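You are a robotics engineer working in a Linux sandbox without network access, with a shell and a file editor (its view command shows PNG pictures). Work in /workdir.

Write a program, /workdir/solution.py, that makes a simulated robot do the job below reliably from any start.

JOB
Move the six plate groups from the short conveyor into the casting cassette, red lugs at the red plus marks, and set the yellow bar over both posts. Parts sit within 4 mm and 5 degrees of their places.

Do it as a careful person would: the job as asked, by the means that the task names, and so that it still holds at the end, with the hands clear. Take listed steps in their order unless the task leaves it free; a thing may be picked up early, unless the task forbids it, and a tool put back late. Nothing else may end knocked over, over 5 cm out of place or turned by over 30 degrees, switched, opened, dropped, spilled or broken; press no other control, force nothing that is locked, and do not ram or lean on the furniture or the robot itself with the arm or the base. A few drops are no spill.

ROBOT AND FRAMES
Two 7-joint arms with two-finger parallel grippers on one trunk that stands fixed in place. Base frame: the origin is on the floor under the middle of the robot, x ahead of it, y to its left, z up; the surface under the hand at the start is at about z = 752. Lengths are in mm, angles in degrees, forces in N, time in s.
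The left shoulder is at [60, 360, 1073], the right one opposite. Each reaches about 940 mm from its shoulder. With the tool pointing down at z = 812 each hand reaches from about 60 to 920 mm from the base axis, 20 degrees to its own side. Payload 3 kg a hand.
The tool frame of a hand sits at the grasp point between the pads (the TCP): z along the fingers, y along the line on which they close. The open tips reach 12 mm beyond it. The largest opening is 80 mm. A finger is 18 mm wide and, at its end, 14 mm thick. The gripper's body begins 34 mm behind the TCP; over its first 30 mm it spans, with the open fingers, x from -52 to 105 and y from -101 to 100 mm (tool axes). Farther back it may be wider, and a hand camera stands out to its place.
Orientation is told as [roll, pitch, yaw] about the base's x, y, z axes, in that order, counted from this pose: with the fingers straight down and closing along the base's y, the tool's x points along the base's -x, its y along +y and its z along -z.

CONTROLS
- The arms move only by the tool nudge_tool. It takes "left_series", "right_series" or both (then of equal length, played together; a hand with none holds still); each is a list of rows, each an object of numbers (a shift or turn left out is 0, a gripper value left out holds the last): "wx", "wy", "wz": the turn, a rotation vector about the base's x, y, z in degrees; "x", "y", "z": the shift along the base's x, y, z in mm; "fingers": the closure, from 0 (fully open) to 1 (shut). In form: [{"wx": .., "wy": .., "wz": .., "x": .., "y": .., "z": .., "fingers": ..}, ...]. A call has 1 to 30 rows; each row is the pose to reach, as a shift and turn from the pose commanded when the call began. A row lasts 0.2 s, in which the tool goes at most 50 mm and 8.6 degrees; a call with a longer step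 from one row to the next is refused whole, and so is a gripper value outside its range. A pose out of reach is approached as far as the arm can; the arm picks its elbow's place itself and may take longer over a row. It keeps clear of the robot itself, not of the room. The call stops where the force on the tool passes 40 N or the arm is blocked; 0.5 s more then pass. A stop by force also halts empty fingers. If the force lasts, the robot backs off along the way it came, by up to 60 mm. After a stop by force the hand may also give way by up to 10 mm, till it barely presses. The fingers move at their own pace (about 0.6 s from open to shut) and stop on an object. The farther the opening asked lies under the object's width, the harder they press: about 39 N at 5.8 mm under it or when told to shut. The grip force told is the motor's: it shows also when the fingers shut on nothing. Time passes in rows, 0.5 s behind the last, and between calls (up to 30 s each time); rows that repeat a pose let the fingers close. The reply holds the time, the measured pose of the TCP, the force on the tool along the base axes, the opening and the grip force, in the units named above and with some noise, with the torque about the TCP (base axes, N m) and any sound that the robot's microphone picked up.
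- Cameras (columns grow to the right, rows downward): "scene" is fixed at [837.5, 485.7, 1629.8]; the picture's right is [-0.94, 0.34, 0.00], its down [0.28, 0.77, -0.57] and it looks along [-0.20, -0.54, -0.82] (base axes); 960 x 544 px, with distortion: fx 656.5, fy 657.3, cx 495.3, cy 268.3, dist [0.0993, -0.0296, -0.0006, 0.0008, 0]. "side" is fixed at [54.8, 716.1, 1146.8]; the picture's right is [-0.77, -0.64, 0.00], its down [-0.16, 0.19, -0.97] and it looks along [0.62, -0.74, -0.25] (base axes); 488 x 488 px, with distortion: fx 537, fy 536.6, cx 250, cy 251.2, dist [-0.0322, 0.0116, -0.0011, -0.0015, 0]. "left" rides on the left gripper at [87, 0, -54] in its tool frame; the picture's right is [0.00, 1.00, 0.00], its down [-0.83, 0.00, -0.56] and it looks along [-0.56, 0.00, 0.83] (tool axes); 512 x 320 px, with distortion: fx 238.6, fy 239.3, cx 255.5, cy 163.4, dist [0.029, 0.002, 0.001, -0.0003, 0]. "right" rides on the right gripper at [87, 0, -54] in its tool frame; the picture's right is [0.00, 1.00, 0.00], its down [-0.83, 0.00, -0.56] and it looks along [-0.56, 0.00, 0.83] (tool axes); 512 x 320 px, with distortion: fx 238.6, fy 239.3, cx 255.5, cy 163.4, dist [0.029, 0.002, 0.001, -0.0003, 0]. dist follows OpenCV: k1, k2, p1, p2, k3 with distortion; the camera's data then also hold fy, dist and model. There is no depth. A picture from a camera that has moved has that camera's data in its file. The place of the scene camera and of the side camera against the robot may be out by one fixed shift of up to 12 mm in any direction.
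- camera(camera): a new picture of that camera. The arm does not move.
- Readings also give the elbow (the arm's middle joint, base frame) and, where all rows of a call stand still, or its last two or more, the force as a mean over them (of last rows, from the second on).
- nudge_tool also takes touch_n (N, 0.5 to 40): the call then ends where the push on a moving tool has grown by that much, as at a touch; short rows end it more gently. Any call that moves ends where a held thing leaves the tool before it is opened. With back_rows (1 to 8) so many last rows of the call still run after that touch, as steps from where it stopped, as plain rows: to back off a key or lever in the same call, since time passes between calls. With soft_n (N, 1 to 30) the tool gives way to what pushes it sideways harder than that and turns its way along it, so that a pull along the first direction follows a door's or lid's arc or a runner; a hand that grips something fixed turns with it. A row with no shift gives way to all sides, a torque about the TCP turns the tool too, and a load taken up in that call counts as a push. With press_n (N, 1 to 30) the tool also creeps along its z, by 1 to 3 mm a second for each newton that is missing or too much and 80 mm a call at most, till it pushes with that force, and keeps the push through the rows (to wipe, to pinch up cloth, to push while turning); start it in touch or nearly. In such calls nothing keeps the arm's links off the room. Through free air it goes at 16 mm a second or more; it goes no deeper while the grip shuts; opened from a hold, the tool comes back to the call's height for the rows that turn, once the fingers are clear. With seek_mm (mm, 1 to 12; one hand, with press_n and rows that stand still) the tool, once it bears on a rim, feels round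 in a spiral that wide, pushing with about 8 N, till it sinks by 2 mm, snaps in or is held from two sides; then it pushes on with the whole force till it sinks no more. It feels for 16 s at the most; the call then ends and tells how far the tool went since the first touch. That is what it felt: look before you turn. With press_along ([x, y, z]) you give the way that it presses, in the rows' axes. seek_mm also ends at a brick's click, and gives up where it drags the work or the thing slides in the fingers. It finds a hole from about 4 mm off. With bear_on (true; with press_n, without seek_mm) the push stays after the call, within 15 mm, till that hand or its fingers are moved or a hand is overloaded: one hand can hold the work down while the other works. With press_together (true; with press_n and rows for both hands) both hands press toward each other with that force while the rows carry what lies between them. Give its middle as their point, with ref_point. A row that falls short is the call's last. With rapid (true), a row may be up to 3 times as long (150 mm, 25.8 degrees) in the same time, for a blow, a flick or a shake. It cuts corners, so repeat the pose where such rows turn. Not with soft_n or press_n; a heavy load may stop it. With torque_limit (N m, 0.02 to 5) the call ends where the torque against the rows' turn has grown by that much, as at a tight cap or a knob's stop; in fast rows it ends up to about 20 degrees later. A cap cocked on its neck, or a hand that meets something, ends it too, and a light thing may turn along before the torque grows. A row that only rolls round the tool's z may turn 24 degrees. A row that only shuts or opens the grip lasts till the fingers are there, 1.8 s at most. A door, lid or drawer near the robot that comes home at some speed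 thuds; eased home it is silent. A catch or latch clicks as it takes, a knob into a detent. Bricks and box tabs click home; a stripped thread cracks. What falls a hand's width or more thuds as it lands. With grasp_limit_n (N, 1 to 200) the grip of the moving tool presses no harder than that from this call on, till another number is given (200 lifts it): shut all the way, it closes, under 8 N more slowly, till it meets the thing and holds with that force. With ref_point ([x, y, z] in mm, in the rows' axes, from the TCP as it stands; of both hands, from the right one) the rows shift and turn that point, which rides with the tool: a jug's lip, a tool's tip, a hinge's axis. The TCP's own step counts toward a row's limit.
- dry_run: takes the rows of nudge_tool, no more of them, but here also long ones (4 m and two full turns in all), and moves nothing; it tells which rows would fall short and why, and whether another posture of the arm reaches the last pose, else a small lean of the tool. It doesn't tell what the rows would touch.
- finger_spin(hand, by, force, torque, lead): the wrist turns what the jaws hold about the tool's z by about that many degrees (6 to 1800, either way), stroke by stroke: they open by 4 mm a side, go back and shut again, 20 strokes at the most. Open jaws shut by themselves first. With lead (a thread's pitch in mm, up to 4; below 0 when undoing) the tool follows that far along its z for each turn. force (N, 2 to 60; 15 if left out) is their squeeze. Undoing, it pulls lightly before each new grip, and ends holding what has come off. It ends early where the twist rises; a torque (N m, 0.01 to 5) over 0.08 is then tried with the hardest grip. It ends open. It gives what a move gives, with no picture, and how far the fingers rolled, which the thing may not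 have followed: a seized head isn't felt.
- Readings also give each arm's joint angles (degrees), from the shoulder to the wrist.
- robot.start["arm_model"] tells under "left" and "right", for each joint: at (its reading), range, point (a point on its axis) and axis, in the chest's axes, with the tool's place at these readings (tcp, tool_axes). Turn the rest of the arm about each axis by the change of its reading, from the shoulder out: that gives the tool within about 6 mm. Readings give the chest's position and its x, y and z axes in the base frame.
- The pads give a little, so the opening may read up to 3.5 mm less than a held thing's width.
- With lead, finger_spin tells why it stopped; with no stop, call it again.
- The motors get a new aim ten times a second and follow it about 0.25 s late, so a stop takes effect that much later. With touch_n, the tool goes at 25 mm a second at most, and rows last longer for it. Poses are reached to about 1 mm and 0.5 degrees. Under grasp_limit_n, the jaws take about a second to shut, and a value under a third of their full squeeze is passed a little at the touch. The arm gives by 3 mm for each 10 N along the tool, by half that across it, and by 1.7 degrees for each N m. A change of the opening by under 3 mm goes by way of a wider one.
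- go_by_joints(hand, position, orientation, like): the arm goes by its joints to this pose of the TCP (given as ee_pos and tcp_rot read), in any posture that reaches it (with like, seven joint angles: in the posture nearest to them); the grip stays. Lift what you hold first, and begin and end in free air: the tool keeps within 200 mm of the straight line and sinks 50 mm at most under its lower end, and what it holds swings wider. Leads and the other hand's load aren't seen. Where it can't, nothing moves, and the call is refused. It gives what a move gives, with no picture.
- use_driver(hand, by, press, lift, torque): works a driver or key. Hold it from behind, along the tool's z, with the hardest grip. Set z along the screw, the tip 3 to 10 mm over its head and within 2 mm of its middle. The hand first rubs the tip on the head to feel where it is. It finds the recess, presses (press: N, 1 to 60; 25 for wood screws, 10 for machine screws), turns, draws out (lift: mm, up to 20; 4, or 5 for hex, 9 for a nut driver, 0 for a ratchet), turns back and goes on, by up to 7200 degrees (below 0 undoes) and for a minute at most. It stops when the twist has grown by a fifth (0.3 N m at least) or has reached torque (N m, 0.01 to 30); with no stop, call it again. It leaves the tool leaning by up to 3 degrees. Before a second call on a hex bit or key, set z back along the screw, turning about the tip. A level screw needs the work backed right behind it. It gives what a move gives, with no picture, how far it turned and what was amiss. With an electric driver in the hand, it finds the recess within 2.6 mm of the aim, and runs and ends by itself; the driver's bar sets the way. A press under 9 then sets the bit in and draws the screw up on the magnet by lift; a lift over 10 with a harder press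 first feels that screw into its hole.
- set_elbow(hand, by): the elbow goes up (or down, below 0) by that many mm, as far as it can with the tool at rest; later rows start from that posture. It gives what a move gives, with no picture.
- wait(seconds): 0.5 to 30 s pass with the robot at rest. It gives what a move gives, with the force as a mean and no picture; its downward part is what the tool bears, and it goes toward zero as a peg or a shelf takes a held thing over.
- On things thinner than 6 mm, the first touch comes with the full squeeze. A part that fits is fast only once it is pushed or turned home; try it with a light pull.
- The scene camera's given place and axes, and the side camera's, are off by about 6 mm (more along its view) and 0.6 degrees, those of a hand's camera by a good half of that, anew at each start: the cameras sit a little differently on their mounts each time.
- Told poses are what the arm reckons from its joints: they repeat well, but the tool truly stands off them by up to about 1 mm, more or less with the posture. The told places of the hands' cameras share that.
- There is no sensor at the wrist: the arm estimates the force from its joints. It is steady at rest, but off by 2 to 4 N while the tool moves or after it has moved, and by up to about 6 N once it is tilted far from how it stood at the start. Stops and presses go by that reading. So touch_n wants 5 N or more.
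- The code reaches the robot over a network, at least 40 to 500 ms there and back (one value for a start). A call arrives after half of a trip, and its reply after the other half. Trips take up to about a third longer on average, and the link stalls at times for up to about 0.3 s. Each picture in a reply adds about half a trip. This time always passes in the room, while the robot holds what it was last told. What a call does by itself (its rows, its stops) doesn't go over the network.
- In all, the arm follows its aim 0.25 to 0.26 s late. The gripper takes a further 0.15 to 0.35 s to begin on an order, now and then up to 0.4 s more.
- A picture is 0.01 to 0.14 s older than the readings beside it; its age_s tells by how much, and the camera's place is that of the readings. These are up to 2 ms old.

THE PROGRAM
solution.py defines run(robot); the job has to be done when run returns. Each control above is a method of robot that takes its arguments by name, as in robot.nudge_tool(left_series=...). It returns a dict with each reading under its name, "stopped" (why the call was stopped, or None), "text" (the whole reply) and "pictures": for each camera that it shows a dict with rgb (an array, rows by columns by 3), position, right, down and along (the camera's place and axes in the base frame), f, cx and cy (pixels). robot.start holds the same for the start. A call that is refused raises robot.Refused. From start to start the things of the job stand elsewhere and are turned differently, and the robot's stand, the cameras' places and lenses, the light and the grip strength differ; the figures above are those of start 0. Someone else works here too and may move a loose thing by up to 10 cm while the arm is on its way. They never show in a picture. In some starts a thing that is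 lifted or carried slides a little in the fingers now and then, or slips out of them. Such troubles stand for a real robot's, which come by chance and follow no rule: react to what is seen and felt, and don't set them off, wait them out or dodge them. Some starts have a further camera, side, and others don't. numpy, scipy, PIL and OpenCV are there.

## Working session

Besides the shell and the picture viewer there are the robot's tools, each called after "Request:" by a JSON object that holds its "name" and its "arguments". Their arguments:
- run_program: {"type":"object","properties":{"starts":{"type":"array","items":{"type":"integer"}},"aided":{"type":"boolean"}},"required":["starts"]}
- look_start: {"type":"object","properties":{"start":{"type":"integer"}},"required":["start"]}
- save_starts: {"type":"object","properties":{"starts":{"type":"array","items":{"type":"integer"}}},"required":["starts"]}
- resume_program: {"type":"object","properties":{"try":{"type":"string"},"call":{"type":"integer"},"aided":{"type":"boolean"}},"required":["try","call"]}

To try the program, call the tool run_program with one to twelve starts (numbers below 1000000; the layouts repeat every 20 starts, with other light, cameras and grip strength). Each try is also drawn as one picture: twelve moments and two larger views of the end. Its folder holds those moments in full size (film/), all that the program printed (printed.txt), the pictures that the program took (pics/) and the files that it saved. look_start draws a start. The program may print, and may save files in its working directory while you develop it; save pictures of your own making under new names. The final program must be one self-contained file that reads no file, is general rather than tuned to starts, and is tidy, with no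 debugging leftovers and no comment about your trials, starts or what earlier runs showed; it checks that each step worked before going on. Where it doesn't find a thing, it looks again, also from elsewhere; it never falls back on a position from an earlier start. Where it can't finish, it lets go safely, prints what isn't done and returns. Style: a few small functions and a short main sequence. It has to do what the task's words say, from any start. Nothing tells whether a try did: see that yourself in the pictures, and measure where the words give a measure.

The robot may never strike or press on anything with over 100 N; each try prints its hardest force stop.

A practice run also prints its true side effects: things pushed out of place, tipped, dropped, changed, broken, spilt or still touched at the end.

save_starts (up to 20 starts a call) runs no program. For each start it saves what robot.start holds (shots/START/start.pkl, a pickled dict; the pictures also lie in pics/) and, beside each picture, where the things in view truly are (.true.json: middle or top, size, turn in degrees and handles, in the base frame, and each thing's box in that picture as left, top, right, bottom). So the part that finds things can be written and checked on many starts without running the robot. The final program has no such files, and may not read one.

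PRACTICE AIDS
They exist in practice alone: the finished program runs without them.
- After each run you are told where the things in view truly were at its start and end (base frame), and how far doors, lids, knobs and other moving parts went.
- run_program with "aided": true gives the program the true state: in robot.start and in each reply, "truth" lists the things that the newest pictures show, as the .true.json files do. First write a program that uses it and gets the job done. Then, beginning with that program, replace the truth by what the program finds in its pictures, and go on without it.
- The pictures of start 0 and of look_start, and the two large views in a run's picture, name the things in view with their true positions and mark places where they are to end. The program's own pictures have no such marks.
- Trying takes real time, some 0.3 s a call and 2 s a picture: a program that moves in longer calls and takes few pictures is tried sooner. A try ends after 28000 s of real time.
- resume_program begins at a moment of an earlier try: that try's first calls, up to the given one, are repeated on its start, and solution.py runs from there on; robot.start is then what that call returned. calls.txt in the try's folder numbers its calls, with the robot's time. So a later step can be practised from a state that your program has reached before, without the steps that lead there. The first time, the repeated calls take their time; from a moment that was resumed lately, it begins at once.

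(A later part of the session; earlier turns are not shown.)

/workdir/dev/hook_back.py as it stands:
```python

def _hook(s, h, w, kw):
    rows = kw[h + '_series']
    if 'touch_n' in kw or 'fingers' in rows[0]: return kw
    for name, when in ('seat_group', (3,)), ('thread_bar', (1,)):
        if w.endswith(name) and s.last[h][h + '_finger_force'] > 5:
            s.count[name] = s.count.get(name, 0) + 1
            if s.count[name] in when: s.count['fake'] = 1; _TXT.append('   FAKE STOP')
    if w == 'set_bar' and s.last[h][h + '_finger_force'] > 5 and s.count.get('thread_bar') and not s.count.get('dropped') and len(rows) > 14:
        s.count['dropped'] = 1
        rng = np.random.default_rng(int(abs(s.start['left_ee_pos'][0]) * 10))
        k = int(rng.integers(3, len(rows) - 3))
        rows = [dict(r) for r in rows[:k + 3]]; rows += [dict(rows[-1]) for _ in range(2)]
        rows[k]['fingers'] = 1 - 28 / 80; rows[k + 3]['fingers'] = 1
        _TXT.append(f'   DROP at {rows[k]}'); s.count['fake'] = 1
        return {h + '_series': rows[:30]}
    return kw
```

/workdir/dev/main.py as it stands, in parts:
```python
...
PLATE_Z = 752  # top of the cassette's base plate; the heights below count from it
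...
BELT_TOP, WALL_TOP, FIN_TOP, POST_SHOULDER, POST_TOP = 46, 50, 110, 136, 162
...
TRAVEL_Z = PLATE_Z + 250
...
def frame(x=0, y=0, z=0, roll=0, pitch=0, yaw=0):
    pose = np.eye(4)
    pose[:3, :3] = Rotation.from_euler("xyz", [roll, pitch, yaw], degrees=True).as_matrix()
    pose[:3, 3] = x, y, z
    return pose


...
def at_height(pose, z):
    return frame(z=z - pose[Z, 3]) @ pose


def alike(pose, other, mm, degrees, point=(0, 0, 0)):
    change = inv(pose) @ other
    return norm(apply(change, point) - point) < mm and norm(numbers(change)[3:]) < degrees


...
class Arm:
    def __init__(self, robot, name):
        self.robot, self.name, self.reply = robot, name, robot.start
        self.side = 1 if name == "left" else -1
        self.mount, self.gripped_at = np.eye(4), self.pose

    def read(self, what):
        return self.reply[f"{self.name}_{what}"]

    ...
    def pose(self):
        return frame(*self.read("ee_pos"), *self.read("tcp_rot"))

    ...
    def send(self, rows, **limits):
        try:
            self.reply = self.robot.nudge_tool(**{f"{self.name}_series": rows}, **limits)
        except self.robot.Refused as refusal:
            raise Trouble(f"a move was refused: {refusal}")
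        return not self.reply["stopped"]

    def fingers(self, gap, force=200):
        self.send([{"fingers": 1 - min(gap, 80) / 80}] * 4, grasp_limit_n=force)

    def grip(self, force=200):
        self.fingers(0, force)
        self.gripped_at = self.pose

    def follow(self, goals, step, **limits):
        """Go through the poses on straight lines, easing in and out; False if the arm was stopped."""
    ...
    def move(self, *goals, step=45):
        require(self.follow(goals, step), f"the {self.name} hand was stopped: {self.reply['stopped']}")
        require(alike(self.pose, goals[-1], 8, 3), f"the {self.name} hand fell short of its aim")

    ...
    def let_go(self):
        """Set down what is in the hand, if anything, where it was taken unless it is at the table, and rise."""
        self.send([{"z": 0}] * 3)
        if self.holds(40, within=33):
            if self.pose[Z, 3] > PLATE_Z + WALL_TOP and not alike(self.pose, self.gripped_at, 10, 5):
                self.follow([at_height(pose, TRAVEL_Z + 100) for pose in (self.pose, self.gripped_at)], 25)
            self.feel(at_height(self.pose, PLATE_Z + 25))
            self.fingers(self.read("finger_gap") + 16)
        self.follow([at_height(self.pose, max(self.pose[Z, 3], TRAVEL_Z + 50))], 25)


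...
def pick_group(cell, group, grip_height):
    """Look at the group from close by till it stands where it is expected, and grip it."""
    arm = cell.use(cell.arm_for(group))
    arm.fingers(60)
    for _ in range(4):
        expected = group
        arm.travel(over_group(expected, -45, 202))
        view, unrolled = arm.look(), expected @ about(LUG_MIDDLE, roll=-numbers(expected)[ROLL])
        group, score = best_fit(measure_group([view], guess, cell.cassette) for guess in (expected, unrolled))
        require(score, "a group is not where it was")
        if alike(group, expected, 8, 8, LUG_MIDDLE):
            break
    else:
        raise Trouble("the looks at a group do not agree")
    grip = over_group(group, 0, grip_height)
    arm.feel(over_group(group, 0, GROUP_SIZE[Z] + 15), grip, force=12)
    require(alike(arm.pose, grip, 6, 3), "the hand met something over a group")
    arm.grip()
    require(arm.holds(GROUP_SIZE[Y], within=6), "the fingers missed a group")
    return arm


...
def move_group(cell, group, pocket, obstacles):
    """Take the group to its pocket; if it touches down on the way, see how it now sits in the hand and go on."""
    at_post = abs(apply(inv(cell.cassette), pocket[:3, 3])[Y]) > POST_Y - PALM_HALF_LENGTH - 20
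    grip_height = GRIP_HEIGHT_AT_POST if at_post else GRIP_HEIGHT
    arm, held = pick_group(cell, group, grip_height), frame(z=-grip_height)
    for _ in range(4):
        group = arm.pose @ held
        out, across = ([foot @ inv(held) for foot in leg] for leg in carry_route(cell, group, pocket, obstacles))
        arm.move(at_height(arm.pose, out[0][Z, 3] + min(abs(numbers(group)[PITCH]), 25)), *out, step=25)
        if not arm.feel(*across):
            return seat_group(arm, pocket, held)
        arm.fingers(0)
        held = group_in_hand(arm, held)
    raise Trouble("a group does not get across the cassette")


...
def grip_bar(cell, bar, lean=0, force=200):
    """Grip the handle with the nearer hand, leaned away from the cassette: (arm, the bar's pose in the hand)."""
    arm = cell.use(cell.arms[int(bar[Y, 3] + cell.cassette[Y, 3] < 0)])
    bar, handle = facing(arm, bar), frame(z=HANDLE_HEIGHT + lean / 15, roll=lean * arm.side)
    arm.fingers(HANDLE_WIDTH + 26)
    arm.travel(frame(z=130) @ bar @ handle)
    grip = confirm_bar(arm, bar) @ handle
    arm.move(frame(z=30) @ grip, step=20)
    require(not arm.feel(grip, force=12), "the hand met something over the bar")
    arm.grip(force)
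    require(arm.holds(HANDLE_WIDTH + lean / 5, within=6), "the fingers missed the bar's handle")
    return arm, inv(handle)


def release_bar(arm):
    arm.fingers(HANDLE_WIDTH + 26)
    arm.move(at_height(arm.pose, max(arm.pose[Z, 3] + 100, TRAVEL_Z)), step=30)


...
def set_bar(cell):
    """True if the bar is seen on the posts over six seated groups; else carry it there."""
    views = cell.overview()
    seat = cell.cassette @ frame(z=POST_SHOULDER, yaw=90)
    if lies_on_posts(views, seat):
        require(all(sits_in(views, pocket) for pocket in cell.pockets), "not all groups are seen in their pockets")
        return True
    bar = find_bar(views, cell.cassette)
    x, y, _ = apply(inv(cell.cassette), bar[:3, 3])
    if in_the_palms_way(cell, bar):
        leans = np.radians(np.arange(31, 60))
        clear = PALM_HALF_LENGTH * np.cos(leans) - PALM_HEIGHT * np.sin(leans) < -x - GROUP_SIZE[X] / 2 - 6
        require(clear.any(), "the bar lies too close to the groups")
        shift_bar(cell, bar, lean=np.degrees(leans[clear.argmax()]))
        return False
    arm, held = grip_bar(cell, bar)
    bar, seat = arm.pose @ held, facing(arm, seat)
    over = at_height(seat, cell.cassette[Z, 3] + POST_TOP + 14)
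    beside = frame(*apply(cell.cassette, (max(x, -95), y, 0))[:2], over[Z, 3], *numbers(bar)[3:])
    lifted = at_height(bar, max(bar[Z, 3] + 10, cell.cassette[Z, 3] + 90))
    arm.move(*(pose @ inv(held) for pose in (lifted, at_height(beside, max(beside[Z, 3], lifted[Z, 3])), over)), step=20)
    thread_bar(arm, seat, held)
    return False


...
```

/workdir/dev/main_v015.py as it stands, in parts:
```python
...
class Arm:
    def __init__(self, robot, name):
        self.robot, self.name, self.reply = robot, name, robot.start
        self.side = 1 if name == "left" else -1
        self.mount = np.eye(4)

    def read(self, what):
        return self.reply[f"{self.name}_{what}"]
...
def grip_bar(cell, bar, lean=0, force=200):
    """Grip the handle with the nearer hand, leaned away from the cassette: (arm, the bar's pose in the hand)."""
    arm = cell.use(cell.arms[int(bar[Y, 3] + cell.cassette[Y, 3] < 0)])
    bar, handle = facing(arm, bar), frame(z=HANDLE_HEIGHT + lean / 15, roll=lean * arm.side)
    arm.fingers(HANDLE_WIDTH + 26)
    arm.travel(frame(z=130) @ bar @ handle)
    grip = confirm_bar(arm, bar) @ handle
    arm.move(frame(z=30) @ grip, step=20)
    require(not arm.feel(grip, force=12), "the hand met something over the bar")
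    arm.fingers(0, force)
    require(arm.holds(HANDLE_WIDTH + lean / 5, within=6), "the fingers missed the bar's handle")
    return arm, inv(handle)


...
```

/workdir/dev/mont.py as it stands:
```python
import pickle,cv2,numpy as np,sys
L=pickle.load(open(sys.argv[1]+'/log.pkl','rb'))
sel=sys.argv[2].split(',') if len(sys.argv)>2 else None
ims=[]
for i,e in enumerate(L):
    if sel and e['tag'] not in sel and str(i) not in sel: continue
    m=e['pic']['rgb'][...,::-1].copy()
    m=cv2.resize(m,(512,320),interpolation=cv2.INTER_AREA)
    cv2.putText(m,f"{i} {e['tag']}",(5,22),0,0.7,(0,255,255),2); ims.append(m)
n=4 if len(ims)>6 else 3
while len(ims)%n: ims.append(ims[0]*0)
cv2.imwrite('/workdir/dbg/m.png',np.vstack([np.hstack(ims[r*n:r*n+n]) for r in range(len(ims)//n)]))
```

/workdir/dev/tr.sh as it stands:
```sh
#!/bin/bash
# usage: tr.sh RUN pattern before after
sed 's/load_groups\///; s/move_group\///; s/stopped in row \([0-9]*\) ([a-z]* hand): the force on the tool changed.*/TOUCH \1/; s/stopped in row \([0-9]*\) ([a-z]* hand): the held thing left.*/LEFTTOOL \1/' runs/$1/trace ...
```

```bash
cd /workdir; dev/tr.sh 018_start12 "FAKE STOP" 18 40 | grep -v "fit \|picture" | cut -c1-175; echo; dev/tr.sh 018_start2 "LEFTTOOL" 2 3 | cut -c1-175;  dev/tr.sh 018_start3 "LEFTTOOL|passed its" 2 3 | cut -c1-175
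```

```text
   group pick_group/best_fit/measure_group 1.38 centre [765.3, 1.0, 872.7] [0.0, 0.0, -0.0]
   group pick_group/best_fit/measure_group 1.38 centre [765.3, 1.0, 872.7] [0.0, 0.0, -0.0]
239.8 #79 pick_group right n27 [765.1, 0.9, 919.2] [-0.2, 0.0, 0.2] F [1.2, -0.3, 0.3] gap 60.1 0.0  
241.7 #80 pick_group right n4 [765.1, 0.6, 919.2] [-0.1, 0.0, 0.2] F [0.4, -1.0, 0.2] gap 38.0 32.5  
   route [[189, 151, 117, 0], [85, 151, 117, 0], [65, 135, 72, 20], [65, 135, 57, 20], [0, 135, 57, 20], [0, 135, 57, 150], [0, 120, 57, 180]]
246.6 #81 move_group right n21 [642.1, -14.4, 946.3] [-0.2, 0.0, 19.9] F [0.5, 0.3, -13.1] gap 38.0 33.3  
      truth ('red-', (642.0, -15.0, 900.0), 20.0, 0)
253.3 #82 move_group right n30 [575.1, -14.9, 930.6] [0.3, 0.1, 73.4] F [1.8, -0.1, -13.0] gap 38.0 33.1  
      truth ('red-', (575.0, -16.0, 885.0), 73.0, 0)
257.5 #83 move_group right n18 [575.5, -30.1, 930.4] [0.3, -0.2, 179.7] F [0.5, 0.6, -11.8] gap 38.0 33.0  
      truth ('red-', (576.0, -31.0, 885.0), 180.0, 1)
   FAKE STOP
259.4 #85 seat_group right n4 [575.7, -29.1, 930.9] [-0.1, 0.3, -179.9] F [-0.1, 0.6, -12.0] gap 38.0 32.7 DROP by the wrapper 
      truth ('red-', (576.0, -30.0, 885.0), -180.0, 0)
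260.7 #86  right n3 [575.7, -29.1, 930.8] [-0.1, 0.2, -179.9] F [-0.2, 0.4, -12.0] gap 38.0 33.2  
268.3 #87  right n30 [740.1, -3.6, 1101.8] [0.1, -0.1, 23.7] F [0.0, 1.0, -13.7] gap 38.0 33.0  
      truth ('red-', (740.0, -4.0, 1056.0), 24.0, 0)
269.6 #88  right n5 [741.2, -3.9, 1102.0] [-0.1, -0.3, 21.8] F [0.6, 0.6, -12.4] gap 38.0 32.3  {'right hand out of reach, appro': 'row 1 (row 1: the arm is stretched; short b
      truth ('red-', (741.0, -4.0, 1056.0), 22.0, 0)
275.7 #89  right n30 [741.0, -4.4, 985.4] [-0.2, 0.0, 21.8] F [1.7, -0.3, -9.9] gap 38.0 33.3 TOUCH 27
      truth ('red-', (741.0, -5.0, 939.0), 22.0, 0)
278.3 #90  right n4 [741.0, -4.5, 985.5] [-0.2, -0.1, 21.8] F [-0.6, 0.5, 0.6] gap 54.1 0.0  
      truth ('red-', (764.0, 15.0, 923.0), 35.0, 34)
280.2 #91  right n6 [741.0, -4.0, 1051.0] [-0.2, 0.0, 21.8] F [0.0, 1.0, 0.4] gap 54.0 0.1  
      truth ('red-', (765.0, 104.0, 874.0), 0.0, 3)
      truth ('red-', (752.0, 34.0, 910.0), -2.0, 41)
284.4 #92 load_groups right n18 [610.3, -350.0, 1172.7] [0.3, 8.1, -0.1] F [0.5, 0.9, -1.0] gap 54.0 0.2  
287.7 #94 load_groups right n12 [540.0, -339.5, 1281.8] [-0.2, 10.0, -0.3] F [0.3, 0.9, -0.8] gap 54.0 0.0  
291.7 #96 load_groups right n15 [400.5, -520.5, 1180.6] [0.0, 0.1, 0.0] F [0.1, 2.5, -0.3] gap 54.0 0.1  
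296.5 #97 load_groups left n21 [610.9, 50.1, 1172.3] [0.2, 7.8, 0.0] F [0.8, -1.3, 0.8] gap 80.0 0.1  
299.9 #99 load_groups left n12 [541.5, 40.4, 1282.4] [0.0, 10.1, -0.3] F [-1.7, 0.1, 1.0] gap 80.0 0.0  
   group find_groups/measure_group 1.34 centre [576.2, -110.1, 829.3] [0.0, 0.0, -0.2]
   group find_groups/measure_group 1.35 centre [575.3, -189.2, 829.5] [0.0, 0.0, 179.3]
   group find_groups/measure_group 1.35 centre [575.3, -189.2, 829.5] [0.0, 0.0, 179.3]
   group find_groups/measure_group 1.35 centre [764.2, -300.9, 875.9] [0.0, 0.0, -1.9]
   group find_groups/measure_group 1.11 centre [764.9, 102.2, 876.2] [0.0, 0.0, -6.4]
   group find_groups/measure_group 1.26 centre [765.6, -411.5, 876.6] [0.0, 0.0, -89.8]
331.4 #101  left n3 [541.6, 40.4, 1281.9] [0.0, 10.1, -0.3] F [0.0, 0.2, 1.3] gap 80.0 0.0  
332.8 #102  left n4 [541.6, 40.4, 1281.9] [0.0, 10.1, -0.3] F [0.1, 0.0, 1.3] gap 80.0 0.0  
336.1 #103 load_groups left n13 [646.7, 59.8, 1172.7] [-0.3, 8.3, -0.4] F [-0.5, -2.9, 0.7] gap 80.0 0.0  
339.5 #105 load_groups left n12 [575.7, 50.3, 1282.0] [0.1, 9.7, -0.2] F [1.9, -0.8, 0.5] gap 80.0 0.0  

195.4 #65 pick_group right n4 [611.4, -298.0, 925.4] [0.1, -0.3, -2.0] F [1.1, 1.8, 1.3] gap 38.0 27.6  
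   route [[188, -247, 117, -2], [85, -247, 117, -2], [65, -200, 72, 18], [65, -200, 57, 18], [0, -185, 57, 18], [0, -185, 57, 150], [0, -200, 57, 180]]
197.7 #66 move_group right n21 [611.1, -297.9, 997.1] [0.0, -0.1, -2.0] F [1.1, 1.1, -1.2] gap 0.0 20.9 LEFTTOOL 8
      truth ('red-', (607.0, -299.0, 873.0), -3.0, 0)
198.9 #67  right n3 [611.1, -297.9, 997.1] [0.0, -0.1, -2.0] F [1.6, 1.0, -0.9] gap 0.0 20.9  
200.7 #68  right n6 [610.8, -298.0, 1052.3] [0.0, -0.2, -2.0] F [1.7, 0.4, -0.5] gap 0.0 20.9  
--
596.0 #190 set_bar/grip_bar right n4 [255.2, -79.0, 784.1] [0.1, -0.2, 89.8] F [-1.3, 1.6, -0.2] gap 18.0 26.8  
      truth ('hold', (255.0, -79.0, 766.0), -90.0, 0)
599.9 #191 set_bar right n24 [327.3, -78.5, 969.5] [0.1, -0.2, 89.7] F [1.3, 0.1, 0.7] gap 0.0 21.1 LEFTTOOL 17
      truth ('hold', (291.0, -78.0, 766.0), -90.0, 0)
601.2 #192  right n3 [327.1, -78.7, 969.4] [0.1, -0.2, 89.7] F [0.6, 1.0, 0.2] gap 0.0 21.5  
603.2 #193  right n7 [327.9, -79.2, 1051.9] [0.2, -0.2, 89.7] F [-0.5, 1.2, 1.2] gap 0.0 21.2  
100.4 #41 make_room/shift_bar right n9 [307.3, -140.8, 790.1] [0.3, 0.2, 89.7] F [1.2, -0.8, -4.4] gap 17.8 32.2  
      truth ('hold', (307.0, -141.0, 772.0), -90.0, 0)
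101.8 #42 make_room/shift_bar right n6 [306.3, -140.9, 784.4] [-0.1, 0.0, 89.8] F [-0.3, -0.8, -2.4] gap 17.8 31.5 stopped in row 4 (right hand): the force on the tool passed 
      truth ('hold', (306.0, -141.0, 766.0), -90.0, 0)
103.8 #43 make_room/shift_bar/release_bar right n4 [306.3, -141.0, 784.4] [-0.2, 0.0, 89.8] F [0.3, 0.3, 0.4] gap 43.9 0.2  
106.6 #44 make_room/shift_bar/release_bar right n11 [306.4, -140.9, 1002.4] [-0.2, 0.0, 89.8] F [-0.5, -1.0, -2.2] gap 43.9 0.0  
--
402.2 #126 pick_group left n4 [665.6, 150.3, 925.9] [0.0, -0.1, 0.4] F [0.8, 0.9, 1.0] gap 38.0 31.9  
   route [[190, 250, 117, 0], [85, 250, 117, 0], [65, 200, 72, -20], [65, 200, 57, -20], [0, 200, 57, -20], [0, 200, 57, -20], [0, 200, 57, 0]]
404.5 #127 move_group left n21 [666.3, 151.3, 997.7] [0.0, -0.1, 0.4] F [2.3, 0.1, 0.6] gap 0.0 19.6 LEFTTOOL 9
      truth ('red-', (666.0, 148.0, 873.0), 0.0, 0)
405.8 #128  left n3 [666.3, 151.3, 997.6] [0.0, -0.1, 0.4] F [2.6, -0.4, 0.5] gap 0.0 19.8  
407.6 #129  left n6 [666.0, 151.4, 1052.1] [0.0, -0.1, 0.4] F [2.2, 0.3, -1.0] gap 0.0 19.4  
```

View /workdir/runs/018_start12/film.png

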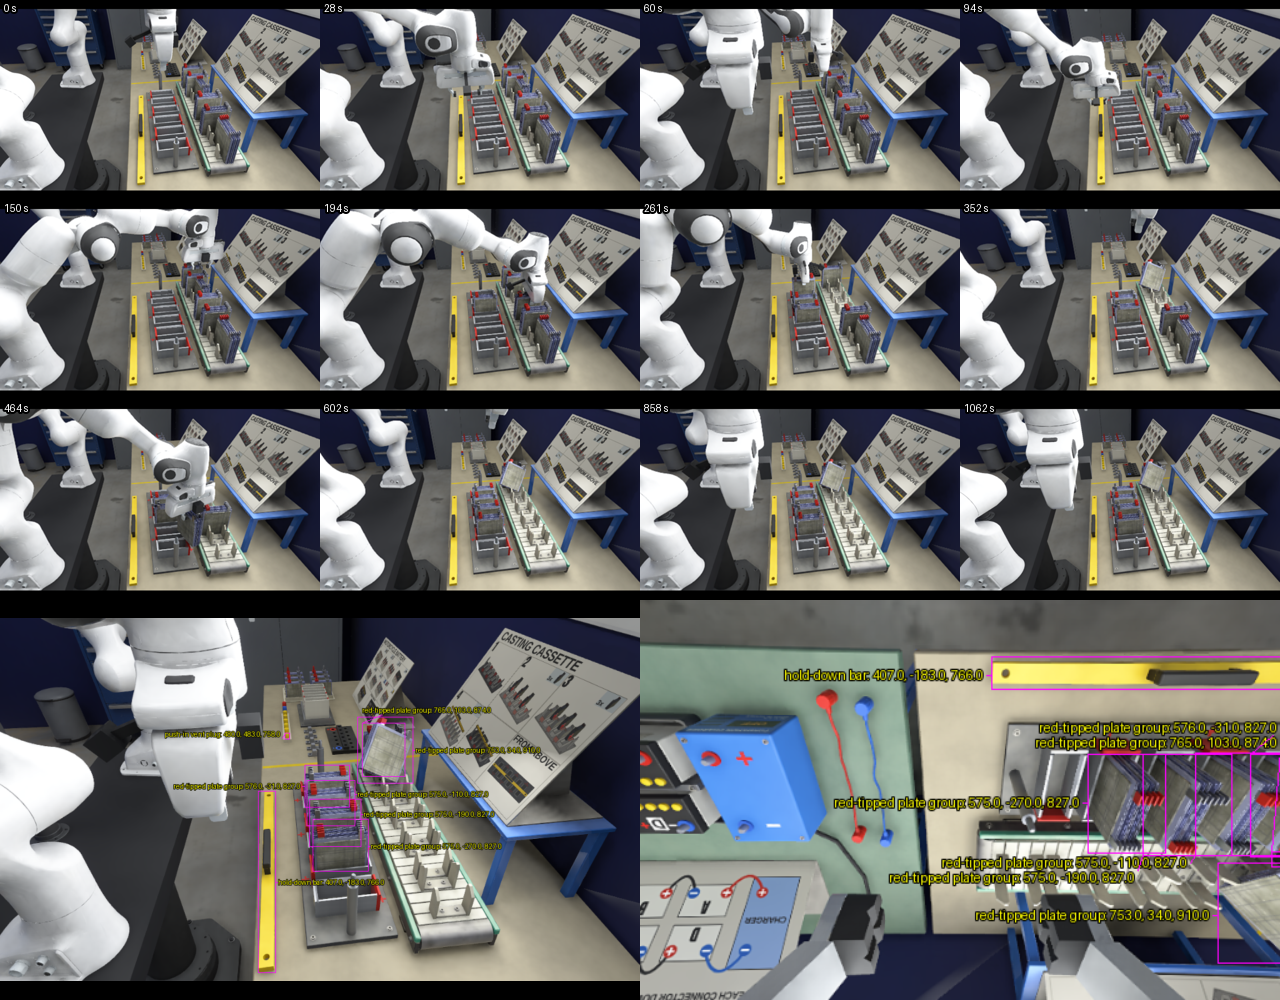

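```bash
cd /workdir/dev && python - <<'E'
s=open('main.py').read()
def rep(a,b):
    global s
    assert s.count(a)==1,(a,s.count(a)); s=s.replace(a,b)
rep('''        self.mount, self.gripped_at = np.eye(4), self.pose
''','''        self.mount = np.eye(4)
        self.way_back = []  # poses that bring the held thing back over the place where it was taken
''')
rep('''    def grip(self, force=200):
        self.fingers(0, force)
        self.gripped_at = self.pose

''','')
rep('''        self.send([{"fingers": 1 - min(gap, 80) / 80}] * 4, grasp_limit_n=force)
''','''        self.send([{"fingers": 1 - min(gap, 80) / 80}] * 4, grasp_limit_n=force)
        if gap:
            self.way_back = []
''')
rep('''        """Set down what is in the hand, if anything, where it was taken unless it is at the table, and rise."""
''','''        """Put what is in the hand, if anything, back where it was taken, and rise."""
''')
rep('''            if self.pose[Z, 3] > PLATE_Z + WALL_TOP and not alike(self.pose, self.gripped_at, 10, 5):
                self.follow([at_height(pose, TRAVEL_Z + 100) for pose in (self.pose, self.gripped_at)], 25)
''','''            if self.way_back:
                over = [at_height(pose, TRAVEL_Z + 80) for pose in (self.pose, self.way_back[0])]
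                self.follow(over + self.way_back, 25)
''')
rep("    arm.grip()\n","    arm.fingers(0)\n")
rep("    arm.grip(force)\n","    arm.fingers(0, force)\n")
rep('''        arm.move(at_height(arm.pose, out[0][Z, 3] + min''','''        arm.way_back = arm.way_back or out[::-1]
        arm.move(at_height(arm.pose, out[0][Z, 3] + min''')
rep('''    arm.move(*(pose @ inv(held) for pose in (lifted, at_height(beside, max(beside[Z, 3], lifted[Z, 3])), over)), step=20)
''','''    route = [pose @ inv(held) for pose in (lifted, at_height(beside, max(beside[Z, 3], lifted[Z, 3])), over)]
    arm.way_back = route[:1]
    arm.move(*route, step=20)
''')
open('main.py','w').write(s)
E
cd ..; dev/tr.sh 018_start10 "DROP at" 0 75 | grep -v "fit \|picture" | grep "truth\|grip_bar\|DROP" | cut -c1-175; dev/tr.sh 018_start2 "DROP at" 0 3 | cut -c1-150; dev/tr.sh 018_start3 "DROP at" 0 3 | cut -c1-150
```

```text
   DROP at {'x': 35.85573825956999, 'y': 0.12362827868857806, 'z': 145.06358652032998, 'wx': 0.0, 'wy': 0.0, 'wz': 0.0, 'fingers': 0.65}
606.2 #202 set_bar left n16 [367.9, -17.3, 957.9] [0.2, 0.1, -90.5] F [-2.2, -0.9, 0.4] gap 0.0 27.8 DROP by the wrapper {'heard': 'thud'}
      truth ('hold', (359.0, -18.0, 766.0), -90.0, 0)
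636.4 #214 set_bar/shift_bar/grip_bar right n19 [399.8, -520.9, 1180.2] [0.4, 0.4, -0.2] F [1.0, 1.5, 0.7] gap 52.1 0.0  
638.1 #215 set_bar/shift_bar/grip_bar left n4 [400.2, 519.8, 1180.2] [-0.1, 0.0, 0.2] F [-1.7, -2.2, 2.6] gap 43.8 0.0  
644.1 #216 set_bar/shift_bar/grip_bar left n27 [358.8, -18.3, 917.0] [43.1, 0.3, -89.9] F [-0.7, -2.1, 1.4] gap 43.8 0.1  
646.7 #218 set_bar/shift_bar/grip_bar left n9 [358.4, -18.7, 816.5] [43.1, 0.3, -90.4] F [-1.2, -2.0, 2.4] gap 43.8 0.1  
647.9 #219 set_bar/shift_bar/grip_bar left n9 [358.0, -18.6, 814.9] [43.1, -0.2, -90.3] F [-0.9, -1.6, 2.6] gap 43.8 0.1 TOUCH 3
      truth ('hold', (360.0, -18.0, 766.0), -90.0, 0)
680.0 #231 set_bar/shift_bar/grip_bar right n18 [400.0, -520.3, 1179.9] [0.0, 0.2, 0.1] F [0.6, 0.2, 1.7] gap 52.1 0.0  
681.3 #232 set_bar/shift_bar/grip_bar left n4 [399.6, 519.7, 1179.8] [0.2, 0.0, -0.2] F [-2.4, -1.1, 2.1] gap 43.8 0.1  
687.3 #233 set_bar/shift_bar/grip_bar left n27 [359.6, -18.5, 917.2] [43.8, -0.2, -89.9] F [-1.6, -3.2, 1.8] gap 43.8 0.0  
689.9 #235 set_bar/shift_bar/grip_bar left n9 [359.2, -19.1, 816.8] [44.3, -0.1, -90.3] F [-0.9, -1.8, 2.3] gap 43.8 0.0  
      truth ('hold', (360.0, -19.0, 766.0), -90.0, 0)
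691.1 #236 set_bar/shift_bar/grip_bar left n9 [359.0, -18.9, 815.9] [44.2, 0.4, -90.3] F [-0.8, -4.0, 0.4] gap 43.8 0.1 TOUCH 4
      truth ('hold', (361.0, -19.0, 766.0), -90.0, 0)
722.8 #248 set_bar/shift_bar/grip_bar right n18 [400.2, -519.8, 1180.0] [-0.1, 0.5, 0.2] F [-0.4, 0.7, 0.6] gap 52.1 0.0  
724.2 #249 set_bar/shift_bar/grip_bar left n4 [399.8, 519.7, 1180.1] [0.3, 0.0, -0.1] F [-1.0, -1.0, 2.1] gap 43.8 0.0  
730.1 #250 set_bar/shift_bar/grip_bar left n27 [360.9, -18.0, 916.5] [43.8, -0.2, -89.8] F [-0.6, -1.4, 3.2] gap 43.8 0.1  
732.5 #252 set_bar/shift_bar/grip_bar left n8 [359.0, -19.5, 817.5] [44.0, 0.0, -90.4] F [-1.2, -2.6, 3.2] gap 43.8 0.1  
735.1 #253 set_bar/shift_bar/grip_bar left n10 [360.5, -20.0, 786.5] [44.0, 0.0, -90.5] F [-1.6, -1.0, 2.6] gap 43.8 0.1  
      truth ('hold', (363.0, -19.0, 766.0), -90.0, 0)
   DROP at {'x': 0.0, 'y': 0.0, 'z': 50.84128147850481, 'wx': 0.0, 'wy': 0.0, 'wz': 0.0, 'fingers': 0.65}
771.5 #256 set_bar right n8 [257.2, -79.4, 869.2] [-0.1, 0.1, 89.1] F [1.7, 1.0, 0.4] gap 0.0 21.1 DROP by the wrapper 
      truth ('hold', (257.0, -79.0, 766.0), -91.0, 0)
772.8 #257  right n3 [257.2, -79.4, 869.2] [-0.1, 0.1, 89.1] F [1.6, 0.8, 0.1] gap 0.0 20.9  
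   DROP at {'x': 0.0, 'y': 0.0, 'z': 101.38451332950297, 'wx': 0.0, 'wy': 0.0, 'wz': 0.0, 'fingers': 0.65}
683.3 #221 set_bar right n12 [317.6, -139.9, 899.8] [0.1, 0.0, 89.9] F [-1.6, -1.1, -0.7] gap 0.0 24.8 DROP by the wrapper {'heard': 'thud'}
      truth ('hold', (306.0, -140.0, 766.0), -90.0, 0)
684.5 #222  right n3 [317.6, -139.9, 899.8] [0.1, 0.0, 89.9] F [-1.6, -0.8, -0.8] gap 0.0 24.8  
```

```bash
cd /workdir/dev && python - <<'E'
s=open('main.py').read()
def rep(a,b):
    global s
    assert s.count(a)==1,(a,s.count(a)); s=s.replace(a,b)
rep("    arm.move(frame(z=30) @ grip, step=20)\n","    arm.move(grip @ frame(z=30), step=20)\n")
rep("    arm.move(at_height(arm.pose, max(arm.pose[Z, 3] + 100, TRAVEL_Z)), step=30)\n","    clear = arm.pose @ frame(z=30)\n    arm.move(clear, at_height(clear, max(clear[Z, 3] + 70, TRAVEL_Z)), step=30)\n")
open('main.py','w').write(s)
E
cd ..; cat dev/main.py dev/wrap.py dev/hook_back.py > solution.py; awk 'length>120{print FILENAME": "FNR": "length}' dev/main.py
```

```text
dev/main.py: 490: 121
dev/main.py: 512: 124
dev/main.py: 626: 128
```

Request:
{"name": "run_program", "arguments": {"starts": [10,12,4], "aided": true}}

```text
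start 10: the program ran to its end; ended at 735 s after 254 calls; force stops 0; side effects: none; picture: runs/019_start10/film.png
truly, at the start (base frame, mm): red-tipped plate group middle [665.0, 300.0, 873.0], turned 0.0 degrees; red-tipped plate group middle [665.0, 200.0, 873.0], turned 0.0 degrees; red-tipped plate group middle [665.0, 100.0, 873.0], turned 0.0 degrees; red-tipped plate group middle [665.0, 0.0, 873.0], turned 0.0 degrees; red-tipped plate group middle [665.0, -100.0, 873.0], turned 0.0 degrees; red-tipped plate group middle [665.0, -200.0, 873.0], turned 0.0 degrees; hold-down bar middle [342.0, -18.0, 766.0], turned -89.0 degrees; leaflet middle [879.0, 43.0, 1073.0], turned -91.0 degrees; blue connector middle [625.0, -470.0, 756.0], turned 180.0 degrees
truly, at the end (base frame, mm): red-tipped plate group middle [474.0, 251.0, 827.0], turned 0.0 degrees; red-tipped plate group middle [476.0, 171.0, 827.0], turned -180.0 degrees; red-tipped plate group middle [474.0, 91.0, 827.0], turned 0.0 degrees; red-tipped plate group middle [476.0, 10.0, 827.0], turned -180.0 degrees; red-tipped plate group middle [475.0, -70.0, 827.0], turned 0.0 degrees; red-tipped plate group middle [475.0, -149.0, 827.0], turned 180.0 degrees; hold-down bar middle [475.0, 51.0, 914.0], turned -90.0 degrees; red connector middle [345.0, -525.0, 756.0], turned 0.0 degrees; blue connector middle [355.0, -470.0, 756.0], turned 0.0 degrees; red lead middle [480.0, -527.0, 749.0]; cell link middle [475.0, 545.0, 751.0], turned 0.0 degrees; blue lead middle [490.0, -472.0, 749.0]; cell link middle [475.0, 595.0, 751.0], turned 0.0 degrees
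Looking again: the right hand was stopped: DROP by the wrapper
Looking again: the left hand was stopped: DROP by the wrapper
Looking again: the left hand was stopped: DROP by the wrapper
Done: six groups sit in the cassette and the bar lies over both posts.
cpu 103 pictures 67

start 12: the program ran to its end; ended at 882 s after 291 calls; force stops 0; side effects: none; picture: runs/019_start12/film.png
truly, at the start (base frame, mm): red-tipped plate group middle [765.0, 100.0, 873.0], turned 0.0 degrees; red-tipped plate group middle [765.0, 0.0, 873.0], turned 0.0 degrees; red-tipped plate group middle [768.0, -92.0, 873.0], turned -87.0 degrees; red-tipped plate group middle [765.0, -200.0, 873.0], turned 0.0 degrees; red-tipped plate group middle [765.0, -300.0, 873.0], turned 0.0 degrees; red-tipped plate group middle [767.0, -412.0, 873.0], turned -88.0 degrees; hold-down bar middle [442.0, -184.0, 766.0], turned -91.0 degrees; cell link middle [575.0, 345.0, 751.0], turned 0.0 degrees
truly, at the end (base frame, mm): red-tipped plate group middle [576.0, 50.0, 827.0], turned 0.0 degrees; red-tipped plate group middle [576.0, -30.0, 827.0], turned 180.0 degrees; red-tipped plate group middle [576.0, -110.0, 827.0], turned 0.0 degrees; red-tipped plate group middle [575.0, -190.0, 827.0], turned -180.0 degrees; red-tipped plate group middle [576.0, -271.0, 827.0], turned 0.0 degrees; red-tipped plate group middle [575.0, -351.0, 827.0], turned 180.0 degrees; hold-down bar middle [576.0, -159.0, 901.0], turned -90.0 degrees; push-in vent plug middle [480.0, 483.0, 758.0], turned -90.0 degrees
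Looking again: the right hand was stopped: DROP by the wrapper
Looking again: the right hand was stopped: DROP by the wrapper
Looking again: the right hand was stopped: DROP by the wrapper
Looking again: the bar is not where it should be
Looking again: the bar is not where it should be
Looking again: the bar is not where it should be
Looking again: the bar is not where it should be
Looking again: the bar is not where it should be
Looking again: the bar is not where it should be
Not done: the groups were loaded, but the bar is not seen over them on both posts.
cpu 121 pictures 81

start 4: the program ran to its end; ended at 744 s after 249 calls; force stops 0; side effects: none; picture: runs/019_start4/film.png
truly, at the start (base frame, mm): red-tipped plate group middle [721.0, 99.0, 873.0], turned 0.0 degrees; red-tipped plate group middle [715.0, 0.0, 873.0], turned 0.0 degrees; red-tipped plate group middle [715.0, -100.0, 873.0], turned 0.0 degrees; red-tipped plate group middle [715.0, -200.0, 873.0], turned 0.0 degrees; red-tipped plate group middle [715.0, -300.0, 873.0], turned 0.0 degrees; red-tipped plate group middle [715.0, -400.0, 873.0], turned 0.0 degrees; hold-down bar middle [378.0, -173.0, 766.0], turned -87.0 degrees; push-in vent plug middle [430.0, 483.0, 758.0], turned -90.0 degrees; cell link middle [525.0, 545.0, 751.0], turned 0.0 degrees; motorcycle battery case middle [565.0, 720.0, 797.0], turned -90.0 degrees; cell link middle [525.0, 495.0, 751.0], turned 0.0 degrees; cell link middle [525.0, 445.0, 751.0], turned 0.0 degrees; cell link middle [525.0, 395.0, 751.0], turned 0.0 degrees; cell link middle [525.0, 345.0, 751.0], turned 0.0 degrees; motorcycle battery cover middle [645.0, 445.0, 753.0], turned -90.0 degrees
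truly, at the end (base frame, mm): red-tipped plate group middle [525.0, 49.0, 827.0], turned 0.0 degrees; red-tipped plate group middle [526.0, -30.0, 827.0], turned 180.0 degrees; red-tipped plate group middle [526.0, -110.0, 827.0], turned 0.0 degrees; red-tipped plate group middle [526.0, -191.0, 827.0], turned 180.0 degrees; red-tipped plate group middle [526.0, -269.0, 827.0], turned 0.0 degrees; red-tipped plate group middle [526.0, -349.0, 827.0], turned 180.0 degrees; hold-down bar middle [525.0, -151.0, 914.0], turned -90.0 degrees; push-in vent plug middle [430.0, 483.0, 758.0], turned -90.0 degrees; blue connector middle [405.0, -670.0, 756.0], turned 0.0 degrees; cell link middle [525.0, 495.0, 751.0], turned 0.0 degrees; cell link middle [525.0, 545.0, 751.0], turned 0.0 degrees
Looking again: the right hand was stopped: DROP by the wrapper
Looking again: the right hand was stopped: stopped in row 8 (right hand): the held thing left the tool; the commanded pose is now the measured one
Looking again: the right hand was stopped: DROP by the wrapper
Looking again: the right hand was stopped: DROP by the wrapper
Done: six groups sit in the cassette and the bar lies over both posts.
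cpu 147 pictures 66
```

```bash
cd /workdir; dev/tr.sh 019_start12 "DROP at" 0 48 | grep -v "picture" | grep "truth\|fit \|DROP\|grip_bar" | cut -c1-185; python dev/mont.py runs/019_start12 51,52,53,54,55,60 2>&1 | tail -2; grep -n "picture .*confirm_bar" runs/019_start12/trace.txt | cut -c1-80
```

```text
   DROP at {'x': 153.91211370176677, 'y': 28.007664037950775, 'z': 188.01588224460988, 'wx': -0.08269009268853196, 'wy': 0.08397180999816856, 'wz': 0.31881846041446005, 'fingers': 0.65}
624.4 #198 set_bar right n26 [575.7, -150.1, 971.7] [0.4, 0.1, 90.0] F [0.2, 0.3, -1.1] gap 0.0 25.5 DROP by the wrapper 
      truth ('hold', (576.0, -159.0, 901.0), -90.0, 90)
   fit set_bar/lies_on_posts/fit yellow 0.38 centre [578.1, -152.5, 894.7] [-0.3, -6.4, 90.8] moved [0.2, -2.5, -19.3, -0.3, -6.4, 1.0]
   fit set_bar/find_bar/fit yellow 0.51 centre [418.3, -134.1, 858.7] [-15.5, 7.2, 91.5] moved [5.1, -9.5, 93.8, -15.5, 7.2, 3.5]
   fit set_bar/find_bar/fit yellow 0.68 centre [567.5, -150.5, 900.2] [31.0, -0.5, 89.8] moved [-8.5, 1.6, 62.7, 31.0, -0.5, -0.2]
   fit set_bar/find_bar/fit yellow 0.65 centre [567.3, -164.5, 903.3] [29.2, -0.8, 89.8] moved [-6.3, -2.9, -15.5, 29.2, -0.8, -0.2]
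   fit set_bar/find_bar/fit yellow 0.21 centre [554.6, -147.2, 766.0] [0.0, 0.0, 89.8] moved [3.1, -0.5, 0.0, 0.0, 0.0, -0.1]
658.6 #210 set_bar/grip_bar left n22 [400.2, 519.6, 1179.8] [0.0, -0.1, 0.0] F [1.4, -1.8, 0.5] gap 52.0 0.0  
660.7 #211 set_bar/grip_bar right n4 [400.4, -519.5, 1180.0] [-0.3, 0.1, 0.2] F [0.7, 0.9, -1.0] gap 44.2 0.0  
666.3 #212 set_bar/grip_bar right n25 [576.1, -150.4, 1046.0] [30.8, -0.1, 89.6] F [-0.3, 3.0, -0.1] gap 44.2 0.1  
   fit set_bar/grip_bar/confirm_bar/fit yellow 0.68 centre [567.2, -163.6, 900.3] [31.0, -0.4, 90.5] moved [-13.3, 0.2, 0.0, -0.0, 0.0, 0.8]
   fit set_bar/lies_on_posts/fit yellow 0.61 centre [571.2, -149.8, 885.3] [20.0, -0.2, 90.2] moved [0.0, 13.3, -27.2, 20.0, -0.2, 0.4]
   fit set_bar/find_bar/fit yellow 0.51 centre [571.5, -140.7, 693.2] [-2.2, 0.3, 89.7] moved [1.0, -0.8, -72.9, -2.2, 0.3, -0.3]
   fit set_bar/find_bar/fit yellow 0.72 centre [569.1, -158.4, 894.9] [30.8, -0.8, 89.8] moved [-0.3, 15.8, 57.5, 30.8, -0.8, -0.2]
   fit set_bar/find_bar/fit yellow 0.72 centre [568.2, -166.9, 899.3] [28.5, -1.3, 89.9] moved [-8.6, -4.1, -19.7, 28.5, -1.3, -0.1]
   fit set_bar/find_bar/fit yellow 0.23 centre [539.5, -150.2, 766.0] [0.0, 0.0, 89.8] moved [7.8, 16.3, 0.0, 0.0, 0.0, -0.1]
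700.6 #225 set_bar/grip_bar left n21 [399.6, 519.9, 1179.9] [-0.1, 0.1, 0.1] F [0.7, -3.2, 1.1] gap 52.0 0.1  
702.0 #226 set_bar/grip_bar right n4 [400.0, -520.0, 1180.1] [0.2, 0.3, 0.1] F [0.8, 0.6, -0.7] gap 44.2 0.1  
707.7 #227 set_bar/grip_bar right n25 [578.1, -158.0, 1040.2] [30.6, -0.4, 89.7] F [0.3, 1.9, 0.7] gap 44.2 0.1  
   fit set_bar/grip_bar/confirm_bar/fit yellow 0.61 centre [565.0, -170.7, 897.4] [30.8, -0.1, 90.0] moved [-12.6, 4.8, 0.0, 0.0, 0.0, 0.2]
49:93.3 #37 picture 14 make_room/shift_bar/grip_bar/confirm_bar
61:110.0 #45 picture 15 make_room/shift_bar/confirm_bar
342:541.8 #170 picture 44 set_bar/grip_bar/confirm_bar
379:610.4 #194 picture 50 set_bar/grip_bar/confirm_bar
407:666.3 #213 picture 55 set_bar/grip_bar/confirm_bar
428:707.7 #228 picture 60 set_bar/grip_bar/confirm_bar
449:748.5 #243 picture 65 set_bar/grip_bar/confirm_bar
470:791.1 #258 picture 70 set_bar/grip_bar/confirm_bar
491:832.8 #273 picture 75 set_bar/grip_bar/confirm_bar
512:873.8 #288 picture 80 set_bar/grip_bar/confirm_bar
```

View /workdir/dbg/m.png

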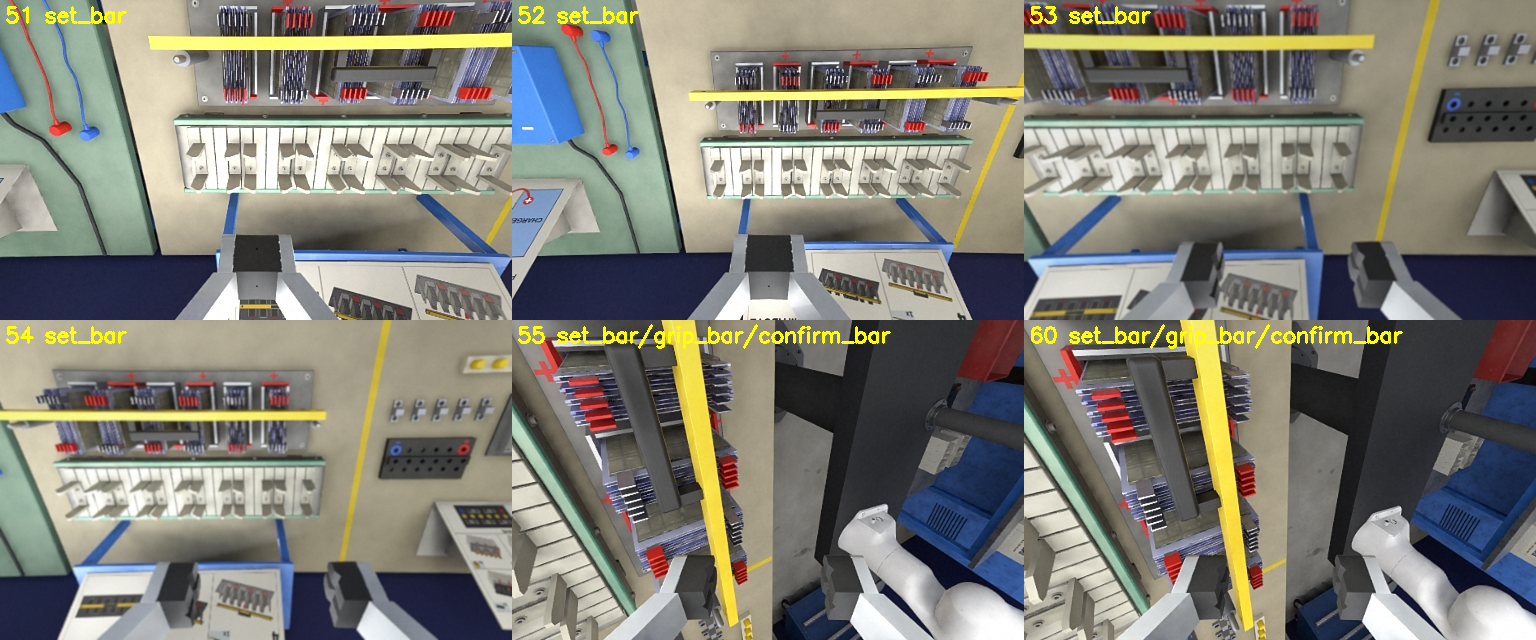

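```bash
cd /workdir; for r in runs/0{06,07,08,09,10,11,12,13,14,15,18,19}_*; do n=$(basename $r); dev/tr.sh $n "LEFTTOOL" 0 1 | grep -v '^--' | awk -v n=$n '/LEFTTOOL/{printf "\n%s %s %s z=%s | ", n,$3,$5,$8} /truth/{printf "%s", substr($0,13)}'; done; echo; ls runs | grep -c "^0\(0[6-9]\|1\)"
```

```text
008_start11 [425.0, 946.0, z=0.0] | ('red-', (425.0, 100.0, 827.0), 0.0, 0)
008_start4 [525.0, 1049.0, z=180.0] | 
008_start9 [645.0, 991.0, z=0.0] | ('red-', (658.0, -51.0, 873.0), 0.0, 0)
010_start11 move_group n16 z=997.3] | ('red-', (607.0, -48.0, 873.0), 0.0, 0)
010_start4 move_group n16 z=997.4] | ('red-', (718.0, -300.0, 873.0), 1.0, 0)
010_start4 move_group n17 z=1003.4] | ('red-', (720.0, 100.0, 873.0), -1.0, 0)
010_start4 move_group n17 z=1003.0] | ('red-', (716.0, 99.0, 873.0), 0.0, 0)
010_start9 move_group n30 z=1004.3] | ('red-', (198.0, -325.0, 19.0), 85.0, 90)
011_start2 move_group n16 z=991.7] | ('red-', (619.0, -2.0, 873.0), 1.0, 0)
011_start2 set_bar n24 z=885.1] | ('hold', (254.0, -78.0, 766.0), -91.0, 0)
011_start9 move_group n16 z=990.3] | ('red-', (671.0, -151.0, 873.0), 0.0, 0)
011_start9 move_group n16 z=990.3] | ('red-', (664.0, -249.0, 873.0), 0.0, 0)
012_start11 set_bar n24 z=883.0] | ('hold', (261.0, -109.0, 766.0), -91.0, 0)
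012_start18 move_group n16 z=990.5] | ('red-', (713.0, -152.0, 873.0), 0.0, 0)
014_start3 move_group n19 z=993.9] | ('red-', (573.0, -52.0, 876.0), 12.0, 3)
018_start2 move_group n21 z=997.1] | ('red-', (607.0, -299.0, 873.0), -3.0, 0)
018_start2 set_bar n24 z=969.5] | ('hold', (291.0, -78.0, 766.0), -90.0, 0)
018_start3 move_group n21 z=997.7] | ('red-', (666.0, 148.0, 873.0), 0.0, 0)
019_start4 move_group n21 z=990.9] | ('red-', (714.0, -100.0, 873.0), -1.0, 0)
56sed: can't read runs/006_start0/trace.txt: No such file or directory
sed: can't read runs/006_start12/trace.txt: No such file or directory
sed: can't read runs/007_start1/trace.txt: No such file or directory
sed: can't read runs/007_start12/trace.txt: No such file or directory
sed: can't read runs/007_start2/trace.txt: No such file or directory
sed: can't read runs/007_start3/trace.txt: No such file or directory
sed: can't read runs/007_start4/trace.txt: No such file or directory
sed: can't read runs/007_start5/trace.txt: No such file or directory
sed: can't read runs/007_start6/trace.txt: No such file or directory
sed: can't read runs/007_start7/trace.txt: No such file or directory
```

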